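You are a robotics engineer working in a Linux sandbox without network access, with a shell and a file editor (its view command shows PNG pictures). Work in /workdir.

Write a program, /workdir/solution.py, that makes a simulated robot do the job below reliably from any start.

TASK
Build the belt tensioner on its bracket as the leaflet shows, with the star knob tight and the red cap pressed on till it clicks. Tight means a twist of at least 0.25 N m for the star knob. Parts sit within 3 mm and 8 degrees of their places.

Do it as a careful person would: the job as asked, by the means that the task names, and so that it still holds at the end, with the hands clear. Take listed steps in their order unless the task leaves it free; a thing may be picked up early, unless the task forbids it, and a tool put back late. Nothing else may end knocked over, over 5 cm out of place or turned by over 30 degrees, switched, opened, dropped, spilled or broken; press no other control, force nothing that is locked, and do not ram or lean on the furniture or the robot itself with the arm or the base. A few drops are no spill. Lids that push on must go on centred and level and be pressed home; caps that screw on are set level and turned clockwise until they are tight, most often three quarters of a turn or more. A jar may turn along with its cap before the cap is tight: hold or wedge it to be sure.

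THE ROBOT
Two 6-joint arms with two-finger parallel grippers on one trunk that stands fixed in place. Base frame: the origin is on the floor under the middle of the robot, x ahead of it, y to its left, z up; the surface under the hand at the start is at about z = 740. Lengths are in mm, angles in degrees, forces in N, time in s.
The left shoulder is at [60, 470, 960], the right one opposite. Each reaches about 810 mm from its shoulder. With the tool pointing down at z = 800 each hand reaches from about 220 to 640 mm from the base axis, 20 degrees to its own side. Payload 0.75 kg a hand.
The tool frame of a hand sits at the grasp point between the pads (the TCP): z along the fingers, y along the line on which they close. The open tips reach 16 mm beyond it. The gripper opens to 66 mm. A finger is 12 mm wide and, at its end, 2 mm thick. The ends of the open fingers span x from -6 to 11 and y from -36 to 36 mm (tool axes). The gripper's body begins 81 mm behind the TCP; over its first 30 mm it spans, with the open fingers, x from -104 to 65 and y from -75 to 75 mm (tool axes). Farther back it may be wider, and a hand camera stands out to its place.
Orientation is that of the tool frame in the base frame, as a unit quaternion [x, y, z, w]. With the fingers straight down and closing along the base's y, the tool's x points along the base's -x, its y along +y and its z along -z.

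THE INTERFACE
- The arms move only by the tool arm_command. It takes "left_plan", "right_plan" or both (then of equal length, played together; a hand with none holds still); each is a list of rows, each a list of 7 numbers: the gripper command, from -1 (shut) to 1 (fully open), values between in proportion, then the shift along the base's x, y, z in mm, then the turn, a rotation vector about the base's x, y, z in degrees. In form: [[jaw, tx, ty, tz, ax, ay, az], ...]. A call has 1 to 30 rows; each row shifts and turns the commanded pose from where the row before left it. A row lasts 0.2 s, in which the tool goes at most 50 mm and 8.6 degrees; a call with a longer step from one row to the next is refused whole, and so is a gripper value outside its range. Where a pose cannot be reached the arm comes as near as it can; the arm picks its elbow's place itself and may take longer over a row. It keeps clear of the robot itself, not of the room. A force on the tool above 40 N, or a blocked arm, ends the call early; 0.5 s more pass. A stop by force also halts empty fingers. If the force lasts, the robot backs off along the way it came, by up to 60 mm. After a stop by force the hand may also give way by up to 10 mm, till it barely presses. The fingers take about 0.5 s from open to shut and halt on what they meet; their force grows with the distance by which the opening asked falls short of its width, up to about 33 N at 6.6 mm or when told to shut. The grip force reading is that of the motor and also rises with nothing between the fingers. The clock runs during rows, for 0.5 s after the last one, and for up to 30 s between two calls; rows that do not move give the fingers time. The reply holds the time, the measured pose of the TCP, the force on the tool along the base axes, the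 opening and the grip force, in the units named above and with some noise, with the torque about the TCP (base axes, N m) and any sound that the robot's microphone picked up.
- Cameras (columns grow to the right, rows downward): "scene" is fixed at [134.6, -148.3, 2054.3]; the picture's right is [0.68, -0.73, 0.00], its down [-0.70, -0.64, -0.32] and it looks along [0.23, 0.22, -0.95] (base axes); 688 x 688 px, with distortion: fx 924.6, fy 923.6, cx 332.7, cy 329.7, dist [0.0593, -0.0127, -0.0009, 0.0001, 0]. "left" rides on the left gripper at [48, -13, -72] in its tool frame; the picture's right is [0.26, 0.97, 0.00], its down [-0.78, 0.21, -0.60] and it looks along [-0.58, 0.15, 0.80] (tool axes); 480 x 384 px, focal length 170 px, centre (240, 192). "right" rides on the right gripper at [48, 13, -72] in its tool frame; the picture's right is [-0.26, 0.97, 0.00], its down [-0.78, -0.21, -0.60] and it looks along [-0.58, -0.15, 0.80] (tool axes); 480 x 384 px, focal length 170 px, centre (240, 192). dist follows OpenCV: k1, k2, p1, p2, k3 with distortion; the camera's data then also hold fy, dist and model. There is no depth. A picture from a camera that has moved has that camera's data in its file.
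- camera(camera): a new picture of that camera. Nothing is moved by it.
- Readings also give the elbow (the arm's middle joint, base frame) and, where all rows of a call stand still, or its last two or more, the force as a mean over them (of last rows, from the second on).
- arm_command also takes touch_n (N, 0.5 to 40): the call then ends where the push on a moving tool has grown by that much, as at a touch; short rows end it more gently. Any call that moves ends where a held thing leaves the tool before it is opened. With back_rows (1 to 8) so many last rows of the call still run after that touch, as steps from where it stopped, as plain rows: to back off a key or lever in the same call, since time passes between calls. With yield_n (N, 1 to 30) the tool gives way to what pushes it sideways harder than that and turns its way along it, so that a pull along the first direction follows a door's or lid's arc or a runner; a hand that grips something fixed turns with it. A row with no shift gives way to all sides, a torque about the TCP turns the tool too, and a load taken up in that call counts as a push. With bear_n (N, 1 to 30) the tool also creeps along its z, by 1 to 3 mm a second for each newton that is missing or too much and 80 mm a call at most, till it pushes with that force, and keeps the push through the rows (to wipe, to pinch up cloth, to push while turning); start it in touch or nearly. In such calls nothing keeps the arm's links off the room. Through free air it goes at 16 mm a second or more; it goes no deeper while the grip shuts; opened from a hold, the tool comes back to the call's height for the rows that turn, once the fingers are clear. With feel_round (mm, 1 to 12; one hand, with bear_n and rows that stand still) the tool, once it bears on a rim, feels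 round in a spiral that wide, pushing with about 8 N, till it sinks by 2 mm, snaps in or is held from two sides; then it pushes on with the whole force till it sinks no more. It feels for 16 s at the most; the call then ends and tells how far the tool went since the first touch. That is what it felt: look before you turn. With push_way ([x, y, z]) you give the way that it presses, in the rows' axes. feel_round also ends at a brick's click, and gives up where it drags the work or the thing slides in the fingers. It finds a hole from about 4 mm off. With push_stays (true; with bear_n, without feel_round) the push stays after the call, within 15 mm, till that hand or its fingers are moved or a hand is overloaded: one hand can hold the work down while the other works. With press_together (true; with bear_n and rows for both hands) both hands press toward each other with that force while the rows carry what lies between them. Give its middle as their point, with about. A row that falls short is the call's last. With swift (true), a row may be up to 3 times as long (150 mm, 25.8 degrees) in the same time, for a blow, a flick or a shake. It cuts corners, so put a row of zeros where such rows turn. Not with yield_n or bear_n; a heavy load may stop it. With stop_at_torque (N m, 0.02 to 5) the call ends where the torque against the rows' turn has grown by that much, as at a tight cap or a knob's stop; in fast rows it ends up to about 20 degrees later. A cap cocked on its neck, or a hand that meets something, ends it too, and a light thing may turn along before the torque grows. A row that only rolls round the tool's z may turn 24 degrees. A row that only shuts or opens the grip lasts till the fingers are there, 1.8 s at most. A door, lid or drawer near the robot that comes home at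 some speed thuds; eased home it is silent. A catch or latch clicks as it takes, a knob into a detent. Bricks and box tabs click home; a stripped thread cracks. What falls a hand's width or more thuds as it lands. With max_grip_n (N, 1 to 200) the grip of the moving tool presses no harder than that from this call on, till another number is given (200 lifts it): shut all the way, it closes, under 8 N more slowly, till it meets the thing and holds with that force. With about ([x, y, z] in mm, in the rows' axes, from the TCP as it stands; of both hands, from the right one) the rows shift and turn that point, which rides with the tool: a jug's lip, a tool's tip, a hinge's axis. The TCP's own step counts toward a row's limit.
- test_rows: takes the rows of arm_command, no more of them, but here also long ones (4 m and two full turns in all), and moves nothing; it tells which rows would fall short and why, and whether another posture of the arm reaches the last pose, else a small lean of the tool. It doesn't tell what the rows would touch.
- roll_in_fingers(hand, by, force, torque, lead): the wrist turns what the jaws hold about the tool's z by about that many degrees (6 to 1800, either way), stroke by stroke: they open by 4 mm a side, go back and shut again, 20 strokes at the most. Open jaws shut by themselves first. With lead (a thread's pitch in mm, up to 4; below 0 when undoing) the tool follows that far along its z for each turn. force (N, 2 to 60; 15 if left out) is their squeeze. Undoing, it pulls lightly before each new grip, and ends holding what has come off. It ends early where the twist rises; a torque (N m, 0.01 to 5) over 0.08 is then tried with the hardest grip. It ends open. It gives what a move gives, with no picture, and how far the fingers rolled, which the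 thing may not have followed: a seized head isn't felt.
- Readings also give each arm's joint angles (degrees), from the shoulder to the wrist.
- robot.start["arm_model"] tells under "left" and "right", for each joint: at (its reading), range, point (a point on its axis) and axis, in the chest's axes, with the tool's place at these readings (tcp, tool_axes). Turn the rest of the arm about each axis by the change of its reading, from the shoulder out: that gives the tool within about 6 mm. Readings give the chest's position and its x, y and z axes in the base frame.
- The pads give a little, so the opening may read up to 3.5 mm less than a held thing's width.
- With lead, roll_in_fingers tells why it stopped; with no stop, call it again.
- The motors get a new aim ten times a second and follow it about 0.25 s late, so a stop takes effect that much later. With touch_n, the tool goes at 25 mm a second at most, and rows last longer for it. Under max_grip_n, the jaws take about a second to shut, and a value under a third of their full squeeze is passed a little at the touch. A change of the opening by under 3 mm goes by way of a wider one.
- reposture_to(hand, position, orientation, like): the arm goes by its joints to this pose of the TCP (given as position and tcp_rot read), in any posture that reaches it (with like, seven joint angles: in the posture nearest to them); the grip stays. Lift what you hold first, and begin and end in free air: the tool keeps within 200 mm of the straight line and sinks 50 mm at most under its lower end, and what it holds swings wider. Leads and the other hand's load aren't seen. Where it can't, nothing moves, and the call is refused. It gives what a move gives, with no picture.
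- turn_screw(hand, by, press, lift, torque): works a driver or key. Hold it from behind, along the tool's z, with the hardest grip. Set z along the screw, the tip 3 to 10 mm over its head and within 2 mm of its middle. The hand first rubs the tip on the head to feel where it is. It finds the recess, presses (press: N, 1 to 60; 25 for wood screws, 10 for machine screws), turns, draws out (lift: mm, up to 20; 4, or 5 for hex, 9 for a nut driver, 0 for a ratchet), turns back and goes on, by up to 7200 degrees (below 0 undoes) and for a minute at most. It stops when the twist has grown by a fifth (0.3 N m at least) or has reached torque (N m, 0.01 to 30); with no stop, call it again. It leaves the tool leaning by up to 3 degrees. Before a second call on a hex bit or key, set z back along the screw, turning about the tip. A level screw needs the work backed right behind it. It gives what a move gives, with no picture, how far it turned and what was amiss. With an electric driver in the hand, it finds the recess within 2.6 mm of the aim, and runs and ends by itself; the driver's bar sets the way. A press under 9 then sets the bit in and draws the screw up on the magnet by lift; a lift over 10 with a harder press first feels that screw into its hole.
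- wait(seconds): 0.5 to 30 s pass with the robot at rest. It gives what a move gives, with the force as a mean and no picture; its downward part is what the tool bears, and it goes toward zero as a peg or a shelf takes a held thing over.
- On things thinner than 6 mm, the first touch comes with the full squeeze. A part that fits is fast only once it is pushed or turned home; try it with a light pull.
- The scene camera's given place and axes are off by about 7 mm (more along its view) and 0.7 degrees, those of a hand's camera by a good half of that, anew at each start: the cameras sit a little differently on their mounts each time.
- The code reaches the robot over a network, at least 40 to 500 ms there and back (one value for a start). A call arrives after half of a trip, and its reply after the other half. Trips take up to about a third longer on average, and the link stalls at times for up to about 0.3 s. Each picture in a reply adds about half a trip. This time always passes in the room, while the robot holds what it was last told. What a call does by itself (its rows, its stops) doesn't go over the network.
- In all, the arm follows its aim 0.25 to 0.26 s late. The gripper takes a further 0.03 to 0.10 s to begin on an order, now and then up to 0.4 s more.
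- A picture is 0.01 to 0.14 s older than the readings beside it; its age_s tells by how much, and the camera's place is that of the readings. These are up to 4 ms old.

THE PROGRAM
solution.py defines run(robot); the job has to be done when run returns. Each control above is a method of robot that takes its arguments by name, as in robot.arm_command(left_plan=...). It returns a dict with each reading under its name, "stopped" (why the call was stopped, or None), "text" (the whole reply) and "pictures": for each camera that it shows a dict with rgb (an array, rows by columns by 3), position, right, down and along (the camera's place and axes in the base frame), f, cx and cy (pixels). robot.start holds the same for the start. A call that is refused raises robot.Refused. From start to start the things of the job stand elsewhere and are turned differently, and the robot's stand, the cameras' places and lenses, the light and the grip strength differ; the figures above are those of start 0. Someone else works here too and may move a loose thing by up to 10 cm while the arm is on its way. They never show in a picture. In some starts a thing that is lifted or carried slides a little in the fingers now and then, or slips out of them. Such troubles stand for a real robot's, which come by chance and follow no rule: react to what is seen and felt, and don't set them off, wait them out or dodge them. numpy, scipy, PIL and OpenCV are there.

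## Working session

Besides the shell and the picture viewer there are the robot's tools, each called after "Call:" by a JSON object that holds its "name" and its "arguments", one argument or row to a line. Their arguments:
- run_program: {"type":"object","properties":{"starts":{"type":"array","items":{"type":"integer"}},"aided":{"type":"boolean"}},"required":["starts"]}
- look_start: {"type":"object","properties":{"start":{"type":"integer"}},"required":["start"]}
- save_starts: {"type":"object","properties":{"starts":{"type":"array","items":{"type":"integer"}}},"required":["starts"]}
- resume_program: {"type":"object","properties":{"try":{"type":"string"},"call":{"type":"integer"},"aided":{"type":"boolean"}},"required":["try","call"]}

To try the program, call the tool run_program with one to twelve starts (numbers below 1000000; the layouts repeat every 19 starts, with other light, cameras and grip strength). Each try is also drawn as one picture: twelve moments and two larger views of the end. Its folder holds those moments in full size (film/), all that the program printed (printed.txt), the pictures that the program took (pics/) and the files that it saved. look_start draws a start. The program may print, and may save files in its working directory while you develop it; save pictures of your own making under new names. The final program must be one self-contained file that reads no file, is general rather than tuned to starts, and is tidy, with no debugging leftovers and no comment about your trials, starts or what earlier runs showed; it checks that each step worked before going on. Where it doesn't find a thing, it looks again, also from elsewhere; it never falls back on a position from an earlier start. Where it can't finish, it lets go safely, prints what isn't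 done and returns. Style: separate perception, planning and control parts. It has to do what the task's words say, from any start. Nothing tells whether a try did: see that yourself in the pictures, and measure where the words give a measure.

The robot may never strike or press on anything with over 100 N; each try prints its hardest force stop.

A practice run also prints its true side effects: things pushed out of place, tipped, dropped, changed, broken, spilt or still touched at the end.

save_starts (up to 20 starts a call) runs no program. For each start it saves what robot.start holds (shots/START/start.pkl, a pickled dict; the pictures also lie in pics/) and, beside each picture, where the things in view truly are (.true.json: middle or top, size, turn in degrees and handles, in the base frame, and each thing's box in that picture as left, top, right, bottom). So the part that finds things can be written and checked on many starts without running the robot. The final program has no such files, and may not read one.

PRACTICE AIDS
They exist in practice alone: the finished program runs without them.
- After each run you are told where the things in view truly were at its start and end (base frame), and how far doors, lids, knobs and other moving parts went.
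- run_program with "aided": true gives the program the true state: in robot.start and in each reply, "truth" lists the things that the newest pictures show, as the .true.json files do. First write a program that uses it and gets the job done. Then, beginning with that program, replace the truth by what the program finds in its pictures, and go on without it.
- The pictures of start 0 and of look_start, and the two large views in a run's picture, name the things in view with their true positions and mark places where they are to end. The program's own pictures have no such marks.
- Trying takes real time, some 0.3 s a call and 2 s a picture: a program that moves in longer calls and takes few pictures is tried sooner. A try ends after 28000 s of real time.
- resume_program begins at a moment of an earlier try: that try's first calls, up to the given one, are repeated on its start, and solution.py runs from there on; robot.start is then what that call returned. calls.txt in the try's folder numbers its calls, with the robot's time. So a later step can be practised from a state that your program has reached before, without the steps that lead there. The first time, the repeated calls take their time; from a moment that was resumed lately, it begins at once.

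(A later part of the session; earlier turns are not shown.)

```bash
cd /workdir && cat src/60_planning.py src/80_scout.py src/85_carry.py
```

```text
# =====================================================================================
# Planning
# =====================================================================================

JOINT_LOW = np.array([-75.0, -60.0, 24.0, -100.0, 13.0, -171.0])
JOINT_HIGH = np.array([100.0, 69.5, 160.0, 100.0, 120.0, 171.0])
JOINT_EASE = np.array([5.0, 7.0, 22.0, 25.0, 14.0, 10.0])  # closer than this to a limit costs
PARK = np.array([-10.0, -10.0, 100.0, 0.0, 90.0])
RAISE = np.array([0.0, -1.0, 0.3, 0.0, 0.7, 0.0]) / 8  # lifts a hand that is far out by about 1 mm
LEANS = (27, 21, 32, 15, 36, 8, 40, 0, -10, -20)
FAR_LEANS = (-30, -38, 44, -44, -47, -50, -53)
BEST_LEAN = 25.0  # the camera looks straight down on the fingertips
CLEAREST_PIXEL = (240.0, 140.0)
LOOK_HEIGHT = 50.0
CATCH_TURN = 40.0  # the turn within which the knob's thread takes


def clearance(points, posts):
    """The least distance of any of the points from the posts."""
    if not len(posts):
        return math.inf
    aside = np.linalg.norm(points[:, None, :2] - posts[:, :2], axis=2) - posts[:, 2]
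    return float(np.maximum(aside, points[:, None, 2] - posts[:, 3]).min())


def shortfall(points, posts, margin):
    """How far the points have to rise to clear the bench and the posts by a margin."""
    near = np.linalg.norm(points[:, None, :2] - posts[:, :2], axis=2) < posts[:, 2] + margin
    return float((np.where(near, posts[:, 3], BENCH).max(1, initial=BENCH) - points[:, 2]).max()) + margin


def posts_round(frame, posts, height):
    """The posts that rise that high above a mounted part's foot, other than its own."""
    return posts[(np.linalg.norm(posts[:, :2] - frame[:2, 3], axis=1) > 4) & (posts[:, 3] > frame[2, 3] + height)]


def posture_cost(joints):
    """Zero for an easy posture, infinite for one that the arm cannot take."""
    if joints is None:
        return math.inf
    margins = np.minimum(joints - JOINT_LOW, JOINT_HIGH - joints)
    return math.inf if margins.min() < 0 else 3 * float((np.maximum(0, 1 - margins / JOINT_EASE) ** 2).sum())


def beyond_platform(hand, joints, gap):
    """How far each point of the hand is ahead of and above the robot's base, as the robot reckons."""
    return apply(hand.linkage.tool(joints), hand_points(gap))[:, ::2] - (PLATFORM_FRONT, PLATFORM_TOP)


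def platform_shortfall(hand, joints, gap):
    ahead, above = beyond_platform(hand, joints, gap).T - (PLATFORM_BERTH + 12)
    return -above[ahead < 0].min(initial=math.inf)


def crowding_cost(hand, joints, gap, posts):
    """Zero where the hand has ample room and nothing has gone wrong, infinite where it would touch something."""
    tool = hand.calibration.tool(joints)
    body = apply(tool, BODY_POINTS)
    posts = posts[np.linalg.norm(posts[:, :2] - tool[:2, 3], axis=1) < 240]
    room = min(clearance(apply(tool, finger_points(gap)), posts), clearance(body, posts) - 2,
               body[:, 2].min() - BENCH - 2,
               np.linalg.norm(beyond_platform(hand, joints, gap).clip(0), axis=1).min() - PLATFORM_BERTH)
    misgivings = sum(max(0.0, 1 - abs(joints - mishap).max() / 30) for mishap in hand.mishaps)
    return math.inf if room < 2 else 4 * max(0.0, 1 - room / 14) ** 2 + 2 * misgivings


@dataclass
class Grip:
    """A way to hold a part: yaw is the tool's turn in the part's frame."""
    hand: "Hand"
    handle: Handle
    lean: float
    yaw: float

    @property
    def blind(self):
        """Whether the camera sees the part from too low to measure it."""
        return self.lean < min(LEANS)

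    def tool(self, frame):
        handle, lean = self.handle, math.radians(self.lean)
        height = handle.floor + handle.depth * math.cos(lean) + TIP_WIDTH / 2 * abs(math.sin(lean))
        return frame @ tool_at(np.array([handle.at, 0.0, height]), self.lean, self.yaw, handle.depth)

    def rate(self, frame, posts, rise, twist=0.0):
        """The joints for the part at that frame, and the cost of coming down to it and turning it there."""
        joints = self.hand.calibration.joints(self.tool(frame))
        cost = posture_cost(joints)
        for other in [shifted(frame, rise * UP)] + [frame @ pose(rotation=rot_z(-twist))] * bool(twist):
            if cost < math.inf:
                then = self.hand.calibration.joints(self.tool(other))
                cost += math.inf if then is None or abs(then - joints).max() > 70 else 0.3 * posture_cost(then)
        if cost < math.inf:
            cost += crowding_cost(self.hand, joints, self.handle.opening, posts)
        return joints, cost


@dataclass
class Transfer:
    grip: Grip
    goal: np.ndarray
    cost: float
    mounts: bool


def best_transfer(hands, part, posts, goal, step=None):
    """The cheapest way to carry a part in one grip to its place in a step, or to a spot on the bench."""
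    best, goal_posts, rise, twist = None, posts, LOOK_HEIGHT, 0.0
    handles = BAR_HANDLES + [AXLE_HANDLE] if part.kind is ARM else [part.kind.handle, part.kind.handle.sparing()]
    if step:
        handles, goal_posts = handles[:-1], posts_round(goal, posts, 12.0)
        rise, twist = step.entry + 20 - step.seat, CATCH_TURN * (part.kind is KNOB)
    posts = posts[posts[:, 3] > part.position[2] + 5]
    for handle, lean, hand in itertools.product(handles, LEANS if step else LEANS + FAR_LEANS, hands):
        toll = (abs(lean - BEST_LEAN) / 30) ** 1.5 + 0.3 * hand.parked + handle.toll
        if best and toll > best.cost:
            continue
        grips = [Grip(hand, handle, lean, yaw) for yaw in range(0, 360, handle.yaw_step)]
        picks = [(grip, *grip.rate(part.frame, posts, LOOK_HEIGHT)) for grip in grips]
        picks = [pick for pick in picks if pick[2] < math.inf]
        places = [(grip, *grip.rate(goal, goal_posts, rise, twist)) for grip in grips if picks]
        for (grip, start, first), (placed, end, second) in itertools.product(picks, places):
            if second < math.inf and (part.kind is not ARM or placed is grip):
                cost = toll + first + 1.5 * second + abs(end - start).max() / 250
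                if not best or cost < best.cost:
                    best = Transfer(grip, goal @ pose(rotation=rot_z(placed.yaw - grip.yaw)), cost, bool(step))
    return best


def free_spots(kind, posts):
    """Places on bare bench where a part could be put down, each with the room round it."""
    yaws = range(0, 360, 30) if kind is ARM else (0,)
    for x, y, yaw in itertools.product(np.arange(290.0, 620.0, 25.0), np.arange(-350.0, 351.0, 25.0), yaws):
        part = Part(kind, pose((x, y, BENCH), rot_z(yaw)) @ pose((-kind.handle.at, 0.0, 0.0)))
        feet = apply(part.frame, [(cx, cy, 0.0) for cx, cy, _, _ in part.cylinders()])
        room = clearance(feet, posts) - kind.radius
        if room > 22:
            yield part, room


def plan_transfer(hands, bench, part, step):
    """The next carry that brings a part nearer its place: straight there, or to a spot on the bench."""
    posts, goal = bench.posts(part), bench.place_of(step)
    best = best_transfer(hands, part, posts, goal, step)
    if best and best.cost < 3.0:
        return best
    nearest = [min(hands, key=lambda hand: hand.distance(place)) for place in (part.middle, goal[:3, 3])]

    def awkwardness(entry):
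        spot, room = entry
        return (sum(((hand.distance(spot.middle) - 530) / 70) ** 2 for hand in nearest)
                + apart(spot.middle, part.middle) / 200 - min(room, 50) / 10)

    for spot, _ in sorted(free_spots(part.kind, posts), key=awkwardness)[:120 if part.kind is ARM else 6]:
        onward = best_transfer(hands, spot, posts, goal, step)
        if not onward or (best and onward.cost + 2.0 > best.cost):
            continue
        first = best_transfer(hands, part, posts, spot.frame)
        if first and (not best or 0.6 * first.cost + onward.cost + 1.5 < best.cost):
            best = replace(first, cost=0.6 * first.cost + onward.cost + 1.5)
    return best


def plan_set_down(hand, posts):
    """A near spot where the hand can put down what it holds, or None."""
    held, options = hand.held, []
    spots = sorted(free_spots(held.kind, posts), key=lambda entry: apart(entry[0].middle, held.middle))
    for (spot, room), turned in itertools.product(spots[:300], (0, -40, 40)):
        frame = spot.frame if held.kind is ARM else pose(spot.position, rot_z(heading(held.frame[:3, 0]) + turned))
        joints = hand.calibration.joints(frame @ inverse(hand.hold))
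        if posture_cost(joints) < math.inf:
            options.append((posture_cost(joints) + crowding_cost(hand, joints, FULL_GAP, posts) - min(room, 50) / 20
                            + apart(spot.middle, held.middle) / 100 + abs(joints - hand.joints).max() / 100, frame))
    return cheapest(options)


def cheapest(options):
    cost, choice = min(options, key=lambda option: option[0], default=(math.inf, None))
    return choice if cost < math.inf else None


def plan_stroke(hands, knob, posts):
    """The grips along the longest easy clockwise turn of the knob, or None."""
    posts, options = posts[posts[:, 3] > knob.position[2] + KNOB.height + 5], []
    for hand, lean in itertools.product(hands, (0, -8, -15, -22, -30, -38, 10, 20, 30)):
        grips = [Grip(hand, KNOB.handle, lean, yaw) for yaw in range(360, 0, -10)]
        rated = [grip.rate(knob.frame, posts, 30.0) for grip in grips]
        for first, count in itertools.product(range(len(grips)), (7, 10, 13, 16, 19)):
            chosen = np.arange(first, first + count) % len(grips)
            cost = max(rated[number][1] for number in chosen)
            if cost < math.inf and abs(np.diff([rated[number][0] for number in chosen], axis=0)).max() < 25:
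                options.append((cost + 12 / count + abs(lean) / 60 + 0.3 * hand.parked,
                                [grips[number] for number in chosen]))
    return cheapest(options)


def plan_press(hands, part, posts):
    """A grip that sets the fingertips on a mounted part, on either side of its post; or None."""
    gap = {CAP: 4.0, IDLER: 40.0}.get(part.kind, 15.0 if part.kind in (BUSH, SPACER) else 22.0)
    handle, options = Handle(gap, part.kind.height, 0.0, PIN_AT * (part.kind is ARM)), []
    posts = posts_round(part.frame, posts, part.kind.height - 2)
    for hand, lean, yaw in itertools.product(hands, LEANS, range(0, 360, 180 if part.kind is ARM else 15)):
        grip = Grip(hand, handle, lean, yaw)
        options.append((grip.rate(part.frame, posts, LOOK_HEIGHT)[1] + abs(lean) / 30 + 0.3 * hand.parked, grip))
    return cheapest(options)


def plan_route(hand, goal, posts):
    """Joint waypoints over everything, from above the hand's place to above the goal.

    A load is carried no higher than it has to be.
    """
    gap = hand.gap if hand.held else FULL_GAP
    points, margin = hand_points(gap), 28.0
    if hand.held:
        points, margin = np.vstack([points] + Part(hand.held.kind, hand.hold).hulls()), 19.0
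    stations = np.linspace(hand.aim, goal, int((abs(goal - hand.aim) / (2, 2, 3, 7, 5, 8)).max()) + 2)
    tools = np.array([hand.calibration.tool(joints) for joints in stations])
    lifts = np.array([max(shortfall(apply(tool, points), posts, margin), platform_shortfall(hand, joints, gap))
                      for tool, joints in zip(tools, stations)])
    fixed = [0, -1] if hand.held else slice(None)
    lifts[fixed] = np.maximum(lifts[fixed], 0.0)
    gaps = np.linalg.norm(tools[:, None, :2, 3] - tools[:, :2, 3], axis=2)
    lifts = (tools[:, 2, 3] + lifts - 0.7 * gaps).max(1) - tools[:, 2, 3] if hand.held else (lifts - 0.5 * gaps).max(1)
    route = []
    for station, tool, lift in zip(stations, tools, lifts):
        joints = hand.calibration.joints(shifted(tool, lift * UP))
        easy = posture_cost(joints) < math.inf and abs(joints - station).max() < 45
        route.append(joints if easy else station + max(lift, 0.0) * RAISE)
    return route


def plan_view(hand, point, posts, lean=BEST_LEAN, aside=None, target=None):
    """Joints for an easy posture with the fingertips at a point and any target well in view, or None."""
    outward, options = heading(point - hand.linkage.shoulder), []
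    for tilt, turned in itertools.product(LEANS + FAR_LEANS[:2], range(-180, 180, 15)):
        tool = tool_at(point, tilt, outward + turned)
        joints = hand.calibration.joints(tool)
        cost = posture_cost(joints) + abs(tilt - lean) / 15
        if cost < math.inf:
            cost += abs(joints - hand.joints).max() / 200 if aside is None else abs(wrapped(turned - aside)) / 30
            if target is not None:
                cost += (length(hand.calibration.camera(tool).project(target) - CLEAREST_PIXEL) / 90) ** 4
            options.append((cost + crowding_cost(hand, joints, FULL_GAP, posts), joints))
    return cheapest(options)
# =====================================================================================
# The job: looking for things
# =====================================================================================

# Views of the bracket: how far short of it and how high, the tool's lean and turn, the gap.
CALIBRATION_VIEWS = ((30.0, 100.0, -15.0, 180.0, 34.0), (20.0, 80.0, 27.0, 60.0, FULL_GAP),
                     (60.0, 150.0, 20.0, 20.0, FULL_GAP), (0.0, 70.0, 27.0, 20.0, 52.0))
SEARCH_SPOTS = [np.array([x, y, BENCH]) for x in (330.0, 560.0) for y in (-450, -270, -90, 90, 270, 450)]


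class Scout:
    """Moves the hands so that the cameras can see."""

    def __init__(self, robot, hands, bench):
        self.robot, self.hands, self.bench = robot, hands, bench

    def park(self, hand):
        if not hand.parked:
            hand.queue_gap(FULL_GAP)
            hand.travel(np.r_[PARK, np.clip(hand.joints[5], -160, 160)], self.bench.posts())
            hand.parked = True

    def engage(self, hand):
        """Gives the bench to one hand alone."""
        for other in self.hands:
            if other is not hand:
                self.park(other)
        hand.parked = False
        if not hand.calibrated and self.bench.bracket is not None:
            self.calibrate(hand)

    def calibrate(self, hand):
        bracket, posts, sights = self.bench.bracket, self.bench.posts(), []
        middle = apply(bracket, (0.0, np.mean(PLATE_Y), 0.0))
        beyond = max(0.0, hand.distance(middle) - 660.0)
        for short, height, lean, aside, gap in CALIBRATION_VIEWS:
            point = middle + (beyond + short) * hand.inward(middle) + height * UP
            point[2] += max(0.0, shortfall(point[None], posts, 60.0) - 28.0)
            joints = plan_view(hand, point, posts, lean, aside)
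            if joints is not None:
                hand.queue_gap(gap)
                hand.travel(joints, posts)
                sights.append(hand.look())
        hand.calibrated = gauge_all(sights, bracket, hulls_of(self.bench.mounted))
        note('calibrate', hand.name, fits(10), hand.calibration.errors[:24])
        if not hand.calibrated:
            hand.calibration = Calibration(hand.linkage, hand.calibration.lens)
            raise Trouble(f"the {hand.name} hand does not see the bracket")

    def look_at(self, hand, point, height, short=0.0):
        """A picture from that height, taken that far short of the point or as near as the arm reaches."""
        self.engage(hand)
        posts = self.bench.posts()
        for back in np.arange(short, 300.0, 25.0):
            joints = plan_view(hand, np.r_[point[:2], BENCH + height] + back * hand.inward(point), posts, target=point)
            if joints is not None:
                break
        hand.queue_gap(FULL_GAP)
        hand.travel(joints, posts)
        return hand.look()

    def overview(self):
        for hand in self.hands:
            self.park(hand)
        picture = Picture(self.robot.camera(camera="scene")["pictures"]["scene"])
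        hands = [apply(hand.tool, hand_points(FULL_GAP)) for hand in self.hands]
        view = PlanView(picture, picture.cover(hulls_of(self.bench.mounted) + hands, 1))
        self.bench.backdrop = view.backdrop()
        self.bench.take_in(view)
        note('overview', None if self.bench.bracket is None else self.bench.bracket[:2, 3], listing(self.bench.loose))

    def search(self, satisfied, near=None):
        """Looks from ever other places till the bench is known well enough; tells whether it is."""
        spots = sorted(SEARCH_SPOTS, key=lambda spot: (spot[1] < 0, abs(spot[1])) if near is None else apart(spot, near))
        for spot in [near] * (near is not None) + [None] + spots:
            if satisfied():
                break
            if spot is None:
                self.overview()
            else:
                hand = min(self.hands, key=lambda hand: hand.distance(spot) + 100 * hand.parked)
                self.bench.take_in(self.look_at(hand, spot, 125.0).plan_view(hulls_of(self.bench.mounted)))
                note('searched', spot, listing(self.bench.loose))
        return satisfied()

    def survey(self):
        """Finds the bracket and what else can be seen, and calibrates the hands while the bracket is bare."""
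        if self.bench.bracket is None:
            if not self.search(lambda: self.bench.bracket is not None):
                raise Trouble("the bracket is not to be seen")
            first = (self.bench.known(STEPS[0].kind) + [Part(BUSH, self.bench.bracket)])[0]
            for hand in sorted(self.hands, key=lambda hand: -hand.distance(first.position)):
                self.engage(hand)
        if not self.bench.complete():
            self.overview()

    def locate(self, sight, part, span):
        """Measures a loose part, which may have been moved; forgets it if the picture does not show it."""
        kind, hiding = part.kind, hulls_of(self.bench.mounted)
        view = sight.plan_view(hiding)
        guesses = [part] + [other for other in view.parts(self.bench.bracket) if other.kind is kind]
        if kind is ARM:
            guesses += [Part(ARM, guess.frame @ pose((sum(ARM_X), 0, 0), rot_z(180.0))) for guess in guesses]
        turns = [yaw * UP for yaw in {KNOB: (-15, 0, 15, 30), ARM: (-5, 0, 5)}.get(kind, (0,))]
        spin = 0.01 if kind.round else 20.0
        self.bench.take_in(view)
        self.bench.loose = [other for other in self.bench.loose if other is not part]
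        for (lift, tilt), guess in itertools.product(((0.6, 0.2), (6.0, 12.0)), guesses):
            frame = sight.measure(guess, EDGES_OF, (15.0, 15.0, lift, tilt, tilt, spin), span, turns, hiding, 0.75)
            note('locate', kind.name, fits(), guess.position, None if frame is None else difference(frame, guess.frame), truth_of(kind.name))
            if frame is not None and frame[2, 3] > BENCH - 4:
                part.frame = levelled(frame, frame[2, 3])
                self.bench.loose = [part] + self.bench.besides(part)
                return True
        self.bench.refuted.append(part)
        return False
# =====================================================================================
# The job: taking, carrying and putting down
# =====================================================================================


class Porter:
    """Brings loose parts into a hand."""

    def __init__(self, scout):
        self.scout, self.hands, self.bench = scout, scout.hands, scout.bench
        self.last_seen = {}

    def check_hold(self, hand, sight):
        """Measures how the part really lies in the fingers."""
        part = hand.held
        part.frame = sight.tool @ hand.first_hold
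        closing, upright = sight.tool[:3, 1], part.frame[:3, 2]
        axes = np.c_[np.cross(closing, upright), closing, upright]
        spread = linalg.block_diag(axes * (4.0, 1.0, 1.5), axes * (0.7, 2.0, 0.01 if part.kind.round else 4.0))
        frame = sight.measure(part, LIFTED_EDGES_OF, spread, 16)
        note('hold', fits(), hand.gap, None if frame is None else difference(frame, part.frame).reshape(2, 3) @ axes)
        if frame is None:
            raise Trouble(f"the {part.kind.name} does not lie right in the fingers")
        hand.hold, part.frame = inverse(sight.tool) @ frame, frame

    def close_on(self, part, grip):
        """Comes down round a part and takes it."""
        hand, tool = grip.hand, grip.tool(part.frame)
        hand.queue_gap(grip.handle.opening)
        if grip.handle.floor:
            hand.settle(tool, 1.6, 10.0)
        else:
            hand.settle(shifted(tool, 2.5 * UP), 1.8, 10.0)
            hand.push([shifted(tool, -2.0 * UP)], 4.0)
        note('at grip', difference(hand.tool, tool))
        held_up = hand.tool[2, 3] - tool[2, 3]
        if held_up > 15 or apart(hand.tool[:3, 3], tool[:3, 3]) > 6:
            raise Trouble(f"the fingers did not get down round the {part.kind.name}")
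        if hand.pressing or held_up > 3:
            hand.queue_slack()
        hand.pressing = True
        hand.queue_gap(0.0, 2)
        hand.send()
        note('closed', hand.gap, ROBOT.last[hand.name + '_gripper_force'], difference(hand.tool, tool))
        if abs(hand.gap + 1.0 - grip.handle.width) > 4.5:
            raise Trouble(f"the fingers missed the {part.kind.name}")
        hold = inverse(hand.tool) @ shifted(part.frame, max(0.0, held_up - 4) * UP)
        hold[1, 3] -= apply(hold, (grip.handle.at, 0.0, grip.handle.floor))[1]
        hand.held, hand.grip, hand.hold, hand.first_hold = part, grip, hold, hold

    def pick(self, part, grip):
        """Lifts a part off the bench; tells whether it still lay where it was."""
        hand, was = grip.hand, part.middle
        above = (AXLE_TOP - COLLAR_TOP if grip.handle is AXLE_HANDLE else part.kind.height) - grip.handle.floor + 14
        hand.travel(hand.calibration.joints(shifted(grip.tool(part.frame), above * UP)), self.bench.posts())
        if not grip.blind and not (self.scout.locate(hand.look(), part, 12) and apart(part.middle, was) < 5):
            return False
        self.close_on(part, grip)
        self.bench.loose = self.bench.besides(part)
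        hand.queue_slack()
        hand.queue_rise(24.0)
        hand.send()
        if not grip.blind and grip.handle is not AXLE_HANDLE:
            self.check_hold(hand, hand.look())
        return True

    def release(self, hand, rise):
        """Lets go without a jerk and draws the fingers up."""
        hand.held = None
        hand.queue_slack()
        hand.queue_gap(min(FULL_GAP, hand.gap + 17.0), 2)
        hand.queue_rise(rise)
        hand.queue_gap(FULL_GAP, 1)
        hand.send()

    def put_down(self, hand, spot):
        if spot is None:
            raise Trouble(f"there is no room to put the {hand.held.kind.name} down")
        part, tool = hand.held, spot @ inverse(hand.hold)
        hand.travel(hand.calibration.joints(shifted(tool, 19.0 * UP)), self.bench.posts())
        hand.settle(shifted(tool, 6.0 * UP), 3.0, 8.0)
        hand.push([shifted(tool, -3.5 * UP)], 4.0)
        note('put down', part.position)
        self.release(hand, 40.0)
        part.frame = levelled(part.frame, BENCH)
        self.bench.loose.insert(0, part)

    def plan(self, part, step):
        """The next carry, with its hand calibrated and free to work; or None."""
        while True:
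            transfer = plan_transfer(self.hands, self.bench, part, step)
            hand = transfer.grip.hand if transfer else min(self.hands, key=lambda hand: hand.distance(part.middle))
            note('plan', step.kind.name, hand.name, transfer and (transfer.grip.lean, transfer.grip.yaw, transfer.goal[:3, 3], round(transfer.cost, 2)))
            if hand.calibrated:
                return hand, transfer
            self.scout.engage(hand)

    def approach(self, part, step):
        """Takes a close look at a part, if possible from above the grip that is to take it."""
        hand, transfer = self.plan(part, step)
        if not transfer or transfer.grip.blind or transfer.grip.handle is AXLE_HANDLE:
            return hand, self.scout.look_at(hand, part.middle, 85.0)
        self.scout.engage(hand)
        hand.queue_gap(FULL_GAP)
        hand.travel(hand.calibration.joints(shifted(transfer.grip.tool(part.frame), LOOK_HEIGHT * UP)),
                    self.bench.posts())
        return hand, hand.look()

    def fetch(self, step):
        """Gets the step's part into a hand that can mount it; gives the hand and the part's goal."""
        kind = step.kind
        for _ in range(8):
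            last = self.last_seen.get(step)
            if not self.scout.search(lambda: self.bench.known(kind), last and last.middle):
                raise Trouble(f"no {kind.name} is to be seen")
            part = self.last_seen[step] = self.bench.known(kind)[0]
            hand, sight = self.approach(part, step)
            if not self.scout.locate(sight, part, 40):
                continue
            taker, transfer = self.plan(part, step)
            if not transfer:
                self.bench.loose = []
                raise Trouble(f"no hand can take the {kind.name} where it lies")
            if taker is hand and self.pick(part, transfer.grip):
                if transfer.mounts:
                    return hand, transfer.goal
                self.put_down(hand, transfer.goal)
        raise Trouble(f"the {kind.name} could not be taken")
```

```bash
cd /workdir && grep -n -E "turned|Trouble|stroke" runs/035_*210/printed.txt | cut -c1-200 | head -80; cat dev/build.py; ls dev
```

```text
82:[116] stroke left 0 19
84:[121] turned 180.0 0.04 35.6 [-5.2, 3.7, 1.4] [ 0.69 -0.21 -1.15  0.43  0.46  0.05]
85:[123] turned 360.0 0.06 35.3 [-5.0, 2.5, 1.7] [ 0.01  0.01 -0.67  0.69  0.71  0.41]
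86:[125] turned 540.0 0.01 35.0 [1.1, -0.1, -0.1] [ 0.62 -0.58 -1.41  0.84  0.77  0.21]
87:[127] turned 720.0 0.07 35.6 [-5.3, 3.1, 3.8] [ 0.6  -0.4   0.66  0.53  0.66  0.15]
88:[129] turned 900.0 0.07 35.2 [-2.6, 1.2, 0.1] [-0.12  0.39 -1.21  0.53  0.66  0.4 ]
89:[131] turned 1080.0 0.09 35.3 [3.7, -1.6, 1.8] [ 0.59 -0.21 -0.38  0.54  0.65  0.66]
90:[133] turned 1260.0 0.05 35.5 [3.4, -1.8, 4.2] [ 0.81 -0.58 -0.15  0.75  0.55  0.41]
91:[135] turned 1290.0 0.06 35.4 [-0.9, 0.5, -1.0] [-0.22  0.46 -0.18  0.02 -0.26  0.71]
92:[136] turned 1320.0 0.13 35.4 [-9.8, 6.2, 3.7] [ 0.24  0.58 -0.66  0.09 -0.14  0.61]
93:[137] turned 1350.0 0.03 35.4 [-3.4, 1.9, 1.3] [ 0.54  0.35 -0.51  0.13  0.34  0.58]
94:[138] turned 1380.0 0.11 35.4 [-8.5, 5.8, 0.7] [ 0.71 -0.1  -0.77  0.27  0.53  0.65]
95:[139] turned 1410.0 0.18 35.4 [-4.5, 2.3, -0.2] [ 0.78 -0.13 -0.93  0.5   0.65  1.21]
96:[140] turned 1440.0 0.27 35.4 [-4.4, 2.2, 0.8] [ 0.61 -0.48 -0.7   0.82  0.63  2.1 ]
97:[142] turned 1470.0 0.48 35.4 [6.2, -5.4, 0.7] [ 0.13 -0.39 -1.18 -0.46 -0.01  3.55]
98:[143] turned 1500.0 0.51 35.5 [-6.3, 4.4, -0.4] [ 1.65  5.68 -1.18  0.04  0.35  3.65]
99:[144] turned 1530.0 0.24 32.3 [3.8, 0.5, 0.8] [ 9.71  9.65 -1.18 -0.   -0.32  3.41]
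100:[145] turned 1560.0 0.02 21.6 [24.5, -10.9, -11.4] [20.17  4.89 -0.2  -1.34 -2.37  3.99]
101:Trouble: the star knob is not on the stud.
107:[150] stroke left 0 16
110:[154] turned 150.0 -0.2 14.8 [0.5, 0.2, -5.6] [19.89  5.7  -0.37 -1.47 -4.02  4.35]
111:Trouble: the star knob is not on the stud.
117:[159] stroke left 10 13
120:[163] turned 120.0 0.2 0.0 [-8.9, 5.2, 1.0] [12.81 19.71  4.95  1.93  1.09 17.75]
121:Trouble: the star knob is not on the stud.
127:[168] stroke left 0 10
130:[173] turned 90.0 0.08 0.0 [2.0, -0.6, 0.0] [-13.68 -20.72  -0.5   -0.08  -0.68  12.28]
131:Trouble: the star knob is not on the stud.
137:[178] stroke left -22 13
138:Trouble: the left arm was stopped on its way.
144:[184] stroke left -22 10
145:Trouble: the left arm was stopped on its way.
151:[190] stroke left -15 10
153:[194] turned 90.0 0.27 35.6 [-10.9, 4.5, -0.2] [-1.68 -0.95  1.14 -3.05 -0.57  0.9 ]
154:[196] turned 180.0 0.28 34.2 [-11.5, 3.4, 0.1] [-5.86 -8.17  1.84 -3.64 -0.45 -0.02]
155:[198] turned 270.0 0.33 34.2 [-12.5, 2.5, -2.9] [-5.56 -7.37  1.86 -3.51 -0.35  0.37]
156:[200] turned 360.0 0.26 34.6 [-12.5, 4.9, 0.7] [-4.76 -6.27  1.57 -3.3  -0.49  0.38]
157:[202] turned 450.0 0.27 34.9 [-11.6, 2.8, -2.0] [-4.85 -5.95  2.23 -3.36 -0.3  -0.31]
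158:[204] turned 540.0 0.29 34.7 [-12.0, 3.1, -0.7] [-4.65 -5.85  1.9  -3.14 -0.55  0.22]
159:[206] turned 630.0 0.27 34.9 [-12.9, 4.7, 0.9] [-4.48 -5.81  1.83 -3.54 -0.37  0.12]
160:[208] turned 720.0 0.24 35.1 [-12.4, 3.6, -1.2] [-4.67 -5.77  1.58 -3.34 -0.27 -0.06]
161:[210] turned 810.0 0.21 34.4 [-13.4, 3.8, 0.4] [-5.57 -7.46  1.68 -3.52 -0.24 -0.15]
162:[212] turned 900.0 0.24 34.2 [-12.6, 4.7, 0.3] [-5.27 -7.27  1.59 -3.46 -0.34 -0.15]
164:[214] turned 990.0 0.04 0.0 [2.4, -0.9, 0.2] [-12.95 -21.01   4.92  -3.87  -0.76  -2.2 ]
165:Trouble: the star knob is not on the stud.
169:Trouble: the left arm was stopped on its way.
"""build.py [--final] [--resume RUN CALL] [extra files]"""
import glob,sys,re,pickle,base64,zlib
def source(): return '\n\n'.join(open(f).read() for f in sorted(glob.glob('/workdir/src/*.py')))
if __name__=='__main__':
    s=source(); a=sys.argv[1:]; hook=open('/workdir/dev/hook.py').read()
    open('/workdir/dev/sol.py','w').write(s+'\n\n'+hook)
    if a[:1]==['--final']:
        s=''.join(l for l in s.splitlines(True) if not re.match(r'\s*(note|snapshot)\(',l))
    else:
        s+='\n\n'+hook
        if a[:1]==['--resume']:
            sys.path.insert(0,'/workdir/dev'); from util import folder; run=folder(a[1]); n=int(a[2]); a=a[3:]
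            s+=f'\nFIRST_CALL = {n}\nSTATE = {base64.b64encode(zlib.compress(pickle.load(open(run+"/log.pkl","rb"))["snaps"][n]))!r}\n'
        for extra in a: s+='\n\n'+open(extra).read()
    compile(s,'solution.py','exec'); open('/workdir/solution.py','w').write(s)
an1.py
an10.py
an11.py
an2.py
an3.py
an4.py
an5.py
an6.py
an7.py
an8.py
an9.py
build.py
cal_bracket.py
cal_finger.py
cal_kin.py
dims.py
dims2.py
ed.py
ev.sh
fit0.py
hook.py
layouts.pkl
layouts.py
masks.py
p.sh
poses.pkl
probe_lib.py
replay.py
show.py
slides.py
sol.py
stats.py
test_hand.py
test_plan.py
test_scene.py
util.py
why.py
x1.py
x2.py
x3.py
x4.py
```

```bash
cd /workdir && for d in runs/03[3-5]_*; do echo "== $d $(grep -m1 stroke $d/printed.txt)"; grep -E "\] turned" $d/printed.txt | tail -6 | awk '{ $1="";$2=""; print }' | cut -c1-110; done | head -230
```

```text
== runs/034_start102 [155] stroke right -8 13
  1350.0 -0.01 35.5 [12.0, 8.9, -1.1] [ 0.47 0.16 -0.68 -0.18 0.26 0.19]
  1380.0 0.06 35.5 [12.5, 9.4, -2.2] [ 0.69 -0.03 -0.65 0.01 0.11 0.42]
  1410.0 0.17 35.5 [-9.7, -8.5, 1.5] [ 0.64 -0.03 -0.81 -0.35 0.2 0.83]
  1440.0 0.39 35.7 [-10.4, -11.1, -0.1] [ 0.83 -0.11 -0.74 -0.62 0.26 2.37]
  1470.0 0.63 35.7 [14.6, 10.4, -3.1] [ 0.1 0.14 -0.44 -0.08 -0.48 3.63]
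  1500.0 0.55 35.3 [13.4, 10.0, -3.3] [ 0.5 0.15 -0.43 -0.25 -0.5 3.61]
== runs/034_start105 [101] stroke left -8 13
  1350.0 -0.01 35.7 [11.8, -9.9, -2.0] [ 0.23 -0.33 -0.51 0.12 0.11 0.2 ]
  1380.0 0.05 35.7 [11.6, -9.2, -1.8] [-0.06 -0.59 -0.63 0.03 -0.01 0.28]
  1410.0 0.22 35.7 [-8.6, 5.9, -0.5] [ 0.02 -0.66 -0.41 0.25 0.04 0.94]
  1440.0 0.39 35.0 [-8.4, 6.1, -1.1] [-0.26 0.02 -0.63 -0.07 -0.03 2.05]
  1470.0 0.44 35.4 [10.7, -10.8, -1.7] [ 0.63 -0.24 0.12 -0.24 -0.09 3.18]
  1500.0 0.39 35.4 [10.2, -8.7, -3.3] [ 0.75 -0.99 0.2 -0.11 0.07 2.6 ]
== runs/034_start107 [112] stroke left 0 19
  1350.0 0.04 35.7 [-4.9, 3.7, 0.4] [ 0.93 -0.26 -0.32 -0.12 0.29 0.39]
  1380.0 0.05 35.7 [4.8, -3.2, 1.0] [ 1.42 -0.36 -0.46 0.04 0.2 0.48]
  1410.0 0.19 35.7 [1.7, -0.4, -1.1] [ 1.15 -0.74 -0.44 -0.08 0.07 1.59]
  1440.0 0.35 35.7 [-3.5, 2.8, -0.9] [ 0.95 -1.28 -0.46 0.02 0.11 2.29]
  1470.0 0.41 35.2 [-4.6, 3.0, 1.3] [ 0.18 1.7 0.01 0.17 -0.08 2.78]
  1500.0 0.74 35.5 [-6.5, 4.3, 0.0] [2.17 3.32 0.39 0.37 0.15 5.02]
== runs/034_start109 [120] stroke left 0 19
  1350.0 0.09 35.2 [-0.5, 1.2, 4.9] [ 0.12 -0.47 0.48 0.28 0.29 0.5 ]
  1380.0 0.09 35.2 [2.2, -1.8, 6.8] [ 0.15 -0.56 0.26 0.47 0.18 0.27]
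  1410.0 0.13 35.2 [-4.1, 3.5, 3.1] [ 0.18 -0.45 0.35 0.38 -0. 1.26]
  1440.0 0.32 35.2 [5.1, -3.7, 6.8] [ 0.21 -0.49 0.15 0.47 0.08 1.84]
  1470.0 0.46 35.4 [-7.3, 4.6, -1.0] [-0.28 -0.31 -0.46 -0.17 0.05 3.24]
  1500.0 0.48 35.8 [2.8, -3.4, 4.2] [-0.2 -0.4 -0.68 0.13 0.23 2.6 ]
== runs/034_start111 [113] stroke left 0 19
  1380.0 0.05 35.9 [1.6, -0.3, 0.3] [ 0.7 -0.47 -0.11 0.02 0.22 0.5 ]
  1410.0 0.15 35.9 [-3.4, 2.5, -0.6] [ 0.63 -0.74 -0.12 0.22 0.13 1.21]
  1440.0 0.35 35.9 [3.0, -1.4, 2.2] [ 0.96 -1.06 -0.32 0.27 0.15 2.32]
  1470.0 0.39 35.2 [-1.8, 1.4, -0.8] [-0.33 3.75 -0.43 -0.07 0.09 3.22]
  1500.0 0.33 35.8 [-5.4, 3.5, 0.3] [ 2.15 3.06 -0.1 0.02 0.25 2.39]
  1530.0 0.35 35.8 [-2.8, 1.3, 0.4] [ 2.69 1.23 0.86 -0.24 -0.26 2.49]
== runs/034_start112 [121] stroke left 0 19
  1380.0 0.09 35.3 [2.2, -0.9, 0.3] [ 0.47 -0.75 0.16 0.35 0.12 0.57]
  1410.0 0.16 35.3 [2.1, -1.2, 0.2] [ 0.5 -0.75 -0.13 0.33 0.09 1.36]
  1440.0 0.3 35.3 [-1.7, -0.1, 0.1] [ 0.62 -0.81 -0.06 0.46 0.05 2.04]
  1470.0 0.5 35.5 [-1.9, 0.8, 0.0] [ 0.08 0.66 1.38 -0.14 -0.05 3.1 ]
  1500.0 0.47 36.1 [-11.0, 7.3, 1.2] [ 1.05 0.82 1.24 0.05 -0.11 2.9 ]
  1530.0 0.49 34.9 [0.3, 1.2, 0.0] [ 7.14 4.28 1.14 0.07 -0.69 3.64]
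== runs/034_start113 [105] stroke left 0 19
  1350.0 0.04 35.3 [-3.4, 2.7, 0.2] [ 0.95 0.5 -0.17 0.46 -0.25 1.01]
  1380.0 0.03 35.3 [-6.0, 4.9, 0.3] [ 1. -0.36 -0.21 0.5 -0.43 0.6 ]
  1410.0 0.17 35.3 [-2.9, 2.0, -0.6] [ 1.04 -0.56 -0.3 0.49 -0.37 1.58]
  1440.0 0.34 35.3 [7.6, -6.3, 0.9] [ 1.11 -0.88 -0.59 0.34 -0.43 2.63]
  1470.0 0.45 35.8 [-6.9, 4.1, -0.4] [ 0.06 0.43 0.7 -0.01 0.16 3.38]
  1500.0 0.74 35.1 [-10.7, 7.8, 0.3] [1.5 2.96 0.93 0.42 0.17 4.47]
== runs/034_start125 [129] stroke left -30 7
  1320.0 0.09 35.8 [-5.5, 4.4, 0.3] [-0.25 -0.8 0.28 -0.51 -0.17 0.33]
  1380.0 0.15 35.1 [-6.9, 4.7, 0.1] [-0.54 0.52 -0.73 -0.41 -0.29 0.79]
  1410.0 0.21 35.3 [-1.1, 1.5, -1.6] [-0.14 -0.1 0.13 -0.12 0.13 0.39]
  1440.0 0.51 35.3 [-11.4, 9.1, 3.3] [-0.16 0.08 -0.12 -0.38 0.35 0.95]
  1470.0 0.56 35.6 [-0.8, 0.5, -0.7] [ 0.48 -0.37 0.15 -0.85 0.56 1.88]
  1500.0 0.48 35.6 [-10.1, 7.4, 0.6] [-0.27 -0.12 0.19 -0.42 0.76 1.84]
== runs/034_start41 [110] stroke left -30 7
  1320.0 0.09 35.1 [-9.4, 6.4, 3.1] [-0.73 -0.7 0.49 0.09 0.08 0.74]
  1380.0 0.12 35.2 [-6.9, 4.6, 0.5] [-0.82 -0.65 -0.38 0.19 0.08 1.6 ]
  1410.0 0.14 35.4 [1.1, -0.4, -2.9] [-0.1 -0.62 -0.04 -0.32 -0.03 0.76]
  1440.0 0.35 35.4 [-10.6, 6.9, 0.6] [-0.76 -0.8 -0.04 0.26 0.3 1.43]
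  1470.0 0.48 35.2 [6.2, -7.3, -2.2] [ 0.07 -0.7 0.13 -0.52 0.62 1.1 ]
  1500.0 0.89 35.2 [-12.0, 7.6, 1.2] [-0.34 -0.3 0.33 -0.13 1.48 3.03]
== runs/034_start42 [132] stroke left -30 7
  1320.0 0.1 35.3 [-11.4, 7.9, 1.6] [-1.62 -1.92 0.02 -0.03 -0.45 0.51]
  1380.0 0.17 35.8 [-8.9, 6.8, 0.2] [-1.82 -2.08 -0.93 -0.04 -0.21 0.13]
  1410.0 0.28 35.4 [12.7, -14.8, -3.1] [-0.53 -1.03 0.1 -0.33 -0.24 0.58]
  1440.0 0.53 35.4 [-9.7, 6.2, -0.3] [-1.58 -1.29 -0.54 0.19 -0.03 1.17]
  1470.0 0.62 35.4 [6.2, -8.6, -4.4] [-0.69 -0.67 -1.3 -1.02 0.34 2.08]
  1500.0 0.56 36.1 [-9.9, 6.0, -2.2] [-1.69 -0.71 -1.81 -0.39 1. 2.39]
== runs/034_start47 [141] stroke left -30 7
  1320.0 0.13 35.8 [-7.2, 4.8, -0.6] [-0.31 -0.5 -0.15 -0.3 -0.69 0.42]
  1380.0 0.11 35.8 [-8.1, 6.9, 1.3] [-0.23 -0.02 -0.23 0.05 -0.53 0.24]
  1410.0 0.24 35.5 [8.7, -9.7, -3.5] [-0.09 -0.03 0.32 -0.48 -0.66 0.44]
  1440.0 0.51 35.8 [-10.9, 6.8, 1.9] [-0.07 -0.5 0.1 -0.39 -0.14 1.73]
  1470.0 0.47 35.5 [8.2, -10.8, -3.7] [ 1.12 -0.89 -0.28 -0.97 -0.13 1.65]
  1500.0 0.44 35.7 [-9.0, 6.6, 0.9] [-0.04 -0.53 -0.33 -0.7 0.16 2.04]
== runs/034_start55 
== runs/035_start102 [141] stroke right -8 13
  1350.0 0.01 35.5 [14.4, 11.3, -2.9] [0.21 0.15 0.81 0.21 0.03 0.44]
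  1380.0 0.07 35.5 [14.9, 11.6, -3.6] [ 0.47 0. 0.49 -0.06 0.27 0.75]
  1410.0 0.21 35.5 [-10.6, -9.4, -0.2] [ 0.77 -0.39 0.58 -0.06 0.4 1.79]
  1440.0 0.43 35.5 [-11.7, -10.8, 0.1] [ 0.94 -0.57 0.74 -0.44 0.57 2.75]
  1470.0 0.62 35.6 [11.0, 7.4, 1.1] [-0.22 -0.93 1.19 -0.28 -0.27 3.95]
  1500.0 0.39 35.6 [13.3, 9.5, -1.9] [ 1.39 0.68 0.93 -0.04 -0.17 2.58]
== runs/035_start209 [115] stroke left 0 19
  1350.0 0.13 35.4 [-3.6, 2.8, 1.1] [-0.42 -0.87 -0.12 -0.09 0.19 0.67]
  1380.0 0.09 35.4 [-3.3, 2.0, 2.1] [-0.16 -0.41 -0.12 0.06 0.43 0.51]
  1410.0 0.22 35.4 [-0.3, -0.8, 5.8] [ 0.09 -0.04 -0.31 0.17 0.66 1.38]
  1440.0 0.37 35.4 [4.3, -3.0, 2.5] [ 0.34 0.22 -0.52 0.23 0.63 2.52]
  1470.0 0.52 35.6 [4.0, -2.3, 0.3] [ 0.4 0.68 0. -0.21 -0.04 3.97]
  1500.0 0.64 35.2 [-5.4, 2.8, 1.3] [ 0.83 0.61 0.02 -0.3 -0.05 4.62]
== runs/035_start210 [116] stroke left 0 19
  540.0 0.29 34.7 [-12.0, 3.1, -0.7] [-4.65 -5.85 1.9 -3.14 -0.55 0.22]
  630.0 0.27 34.9 [-12.9, 4.7, 0.9] [-4.48 -5.81 1.83 -3.54 -0.37 0.12]
  720.0 0.24 35.1 [-12.4, 3.6, -1.2] [-4.67 -5.77 1.58 -3.34 -0.27 -0.06]
  810.0 0.21 34.4 [-13.4, 3.8, 0.4] [-5.57 -7.46 1.68 -3.52 -0.24 -0.15]
  900.0 0.24 34.2 [-12.6, 4.7, 0.3] [-5.27 -7.27 1.59 -3.46 -0.34 -0.15]
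  990.0 0.04 0.0 [2.4, -0.9, 0.2] [-12.95 -21.01 4.92 -3.87 -0.76 -2.2 ]
== runs/035_start211 [122] stroke left -30 10
  1380.0 0.14 35.6 [11.2, -10.0, -3.7] [-0.05 -0.17 0.24 -0.11 0.07 0.68]
  1410.0 0.1 35.6 [-9.7, 6.1, 2.3] [ 0.22 -0.68 0.45 0.03 0.08 0.88]
  1440.0 0.43 35.6 [-8.8, 3.4, 0.6] [-0.02 -0.68 0.68 0.1 0.09 1.55]
  1470.0 0.55 35.3 [13.9, -12.6, -6.3] [ 0.11 -0.35 -0.04 -0.96 -0.32 1.79]
  1500.0 0.31 35.3 [-11.7, 6.8, 2.9] [-1.5 1.11 -0.23 -0.31 0.03 1.22]
  1530.0 0.53 35.5 [-9.0, 4.0, 0.7] [-0.19 -0.54 0.2 -0.11 0.25 2.19]
== runs/035_start212 [113] stroke left -30 7
  1320.0 0.1 35.5 [-7.6, 4.9, 1.1] [-0.36 -1.08 0.27 0.05 -0.22 0.56]
  1380.0 0.16 35.7 [-10.4, 9.6, 1.2] [-0.46 -0.31 -0.49 0.15 -0.34 -0.16]
  1410.0 0.21 35.3 [9.1, -8.7, -5.5] [ 0.25 -1.14 0.08 -0.22 -0.14 0.68]
  1440.0 0.46 35.3 [-9.7, 6.8, 1.1] [-0.41 -0.59 0.34 -0.24 0.31 1.08]
  1470.0 0.53 35.2 [3.9, -5.5, -1.7] [-0.53 -0.1 0.46 -0.64 0.24 1.98]
  1500.0 0.65 35.7 [-9.7, 6.5, 2.2] [ 0.01 -1.48 0.46 -0.09 0.96 2.91]
== runs/035_start213 [128] stroke left -30 7
  1320.0 0.14 35.2 [-9.0, 7.4, 1.1] [-0.29 -1.13 -0.27 -0.16 0.18 0.4 ]
  1380.0 0.18 35.3 [-11.6, 7.4, 1.0] [-0.54 -0.02 -1.18 0.34 -0.13 0.41]
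  1410.0 0.17 36.0 [6.0, -7.2, -1.3] [ 0.24 -0.77 -0.11 -0.3 -0.25 0.42]
  1440.0 0.43 36.0 [-11.2, 7.6, 1.0] [-0.29 -0.17 -0.28 -0.06 0.28 1.45]
  1470.0 0.54 35.3 [4.2, -5.0, -1.0] [-0.08 -0.43 0.76 -0.41 0.32 1.89]
  1500.0 0.47 35.7 [-9.9, 5.6, 1.7] [-0.13 -1.95 0.14 0.05 0.22 1.57]
== runs/035_start214 [108] stroke left -15 13
  1350.0 0.05 35.3 [9.0, -9.8, -2.8] [-0.24 -0.34 -0.28 0.05 0.16 0.27]
  1380.0 0.07 35.3 [7.9, -6.6, -2.1] [-0.05 -0.47 -0.48 0.05 0.09 0.43]
  1410.0 0.18 35.2 [-11.6, 8.0, 2.2] [-0.05 -0.78 -0.41 0.13 0.18 0.5 ]
  1440.0 0.33 35.2 [-12.5, 10.0, 3.2] [-0.24 -1.03 -0.63 -0.11 0.39 1.66]
  1470.0 0.48 35.5 [11.2, -11.9, -3.3] [-1.05 -0.14 -0.77 -0.5 0.01 2.52]
  1500.0 0.36 35.5 [5.0, -5.1, -5.0] [-1.03 0.25 -0.65 -0.55 0.17 2.34]
== runs/035_start215 [117] stroke left -30 7
  1380.0 0.15 35.7 [-9.9, 7.4, -0.1] [-0.93 0.07 -1.17 -0.57 -0.25 0.43]
  1410.0 0.2 35.9 [1.4, -2.2, -7.1] [ 0.03 -0.57 1.02 -0.45 -0.36 1.27]
  1440.0 0.38 35.3 [-10.5, 7.5, 3.3] [-0.48 -1.9 0.46 -0.44 -0.06 1.34]
  1470.0 0.15 35.3 [0.9, -1.4, -5.2] [-1.16 1.14 -0.4 -0.4 -0.12 0.99]
  1500.0 0.73 35.5 [-11.3, 8.0, 2.7] [-0.74 0.36 -0.94 -0.38 0.57 3.17]
  1530.0 0.42 35.6 [4.8, -5.1, -1.1] [-0.89 0.32 0.66 -0.62 -0.07 1.96]
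== runs/035_start217 [114] stroke left -8 13
  1350.0 0.04 35.9 [12.1, -10.0, -1.5] [ 0.54 -0.78 -0.1 0.02 -0.09 -0.19]
  1380.0 0.05 35.9 [12.9, -10.7, -1.5] [ 0.29 -1.18 -0.28 0.17 -0.12 0.2 ]
  1410.0 0.18 35.9 [-7.1, 5.6, 0.3] [-0.05 -1.05 -0.32 0.25 -0.06 1.05]
  1440.0 0.32 36.1 [-9.3, 6.6, 0.0] [-0.45 -0.82 -0.34 0.5 0.1 1.54]
  1470.0 0.52 35.6 [9.9, -9.2, -4.0] [ 1.33 -0.49 0.2 -0.78 -0.14 3.21]
  1500.0 0.32 36.1 [4.2, -4.0, -3.8] [-0.61 -0.1 -0.38 -0.46 -0.1 2.56]
== runs/035_start222 [125] stroke left -30 7
  1320.0 0.1 35.8 [-12.3, 9.2, 3.2] [-0.48 -0.67 0.21 -0.11 -0.22 -0.12]
  1380.0 0.17 35.2 [-3.9, 2.9, -2.1] [-0.29 -0.98 -0.76 -0.16 -0.13 0.28]
  1410.0 0.28 35.0 [5.7, -8.2, -1.8] [ 0.01 -0.47 0.08 0.02 -0.04 0.24]
  1440.0 0.5 35.0 [-10.8, 7.1, 1.3] [-0.4 -0.49 0.05 -0.19 -0.07 0.52]
  1470.0 0.61 35.3 [8.5, -10.0, -3.5] [-0.07 -0.26 -0.8 -0.48 0.67 2.05]
  1500.0 0.63 35.8 [-9.0, 7.3, 0.6] [-0.48 0.04 -1.16 -0.29 0.94 1.88]
== runs/035_start47 [166] stroke left -30 10
  1350.0 0.1 35.7 [-9.2, 5.2, -1.1] [-1.18 -0.01 -1.37 -1.1 -0.55 1.33]
  1380.0 0.11 35.4 [8.3, -9.9, -2.7] [-1.02 -0.32 -2.73 -0.3 -0.43 1. ]
  1410.0 0.24 35.4 [-10.7, 8.2, 0.8] [-1.09 0.12 -2.96 -0.49 -0.41 1.68]
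  1440.0 0.46 35.4 [-11.9, 7.6, -0.1] [-1.06 0.39 -2.98 -0.78 -0.32 2.35]
  1470.0 0.55 35.7 [8.8, -11.4, -3.6] [-0.62 -0.08 -1.05 -0.76 0.01 1.86]
  1500.0 0.5 35.6 [-10.6, 8.5, 0.4] [-0.42 -1.12 -0.61 -0.94 -0.39 1.82]
== runs/035_start55 [108] stroke left 0 19
  1350.0 0.02 35.5 [-11.3, 7.7, 2.4] [ 0.67 -0.7 0.93 0.56 0. 0.58]
  1380.0 0.06 35.5 [-4.9, 4.0, 2.0] [ 0.79 -0.6 0.77 0.8 0.14 0.83]
  1410.0 0.13 35.5 [-4.9, 2.9, 6.8] [ 0.91 -0.8 0.65 0.91 0.07 1.24]
  1440.0 0.36 35.4 [9.0, -6.9, 4.9] [ 1.36 -1.75 0.06 0.84 -0.41 2.26]
  1470.0 0.5 34.8 [-11.7, 8.7, 0.9] [ 0.4 0.95 -0.7 0.33 0.29 3.18]
  1500.0 0.43 36.4 [-5.0, 4.1, 0.9] [ 1.1 0.73 -0.59 0.32 0.33 2.86]
```

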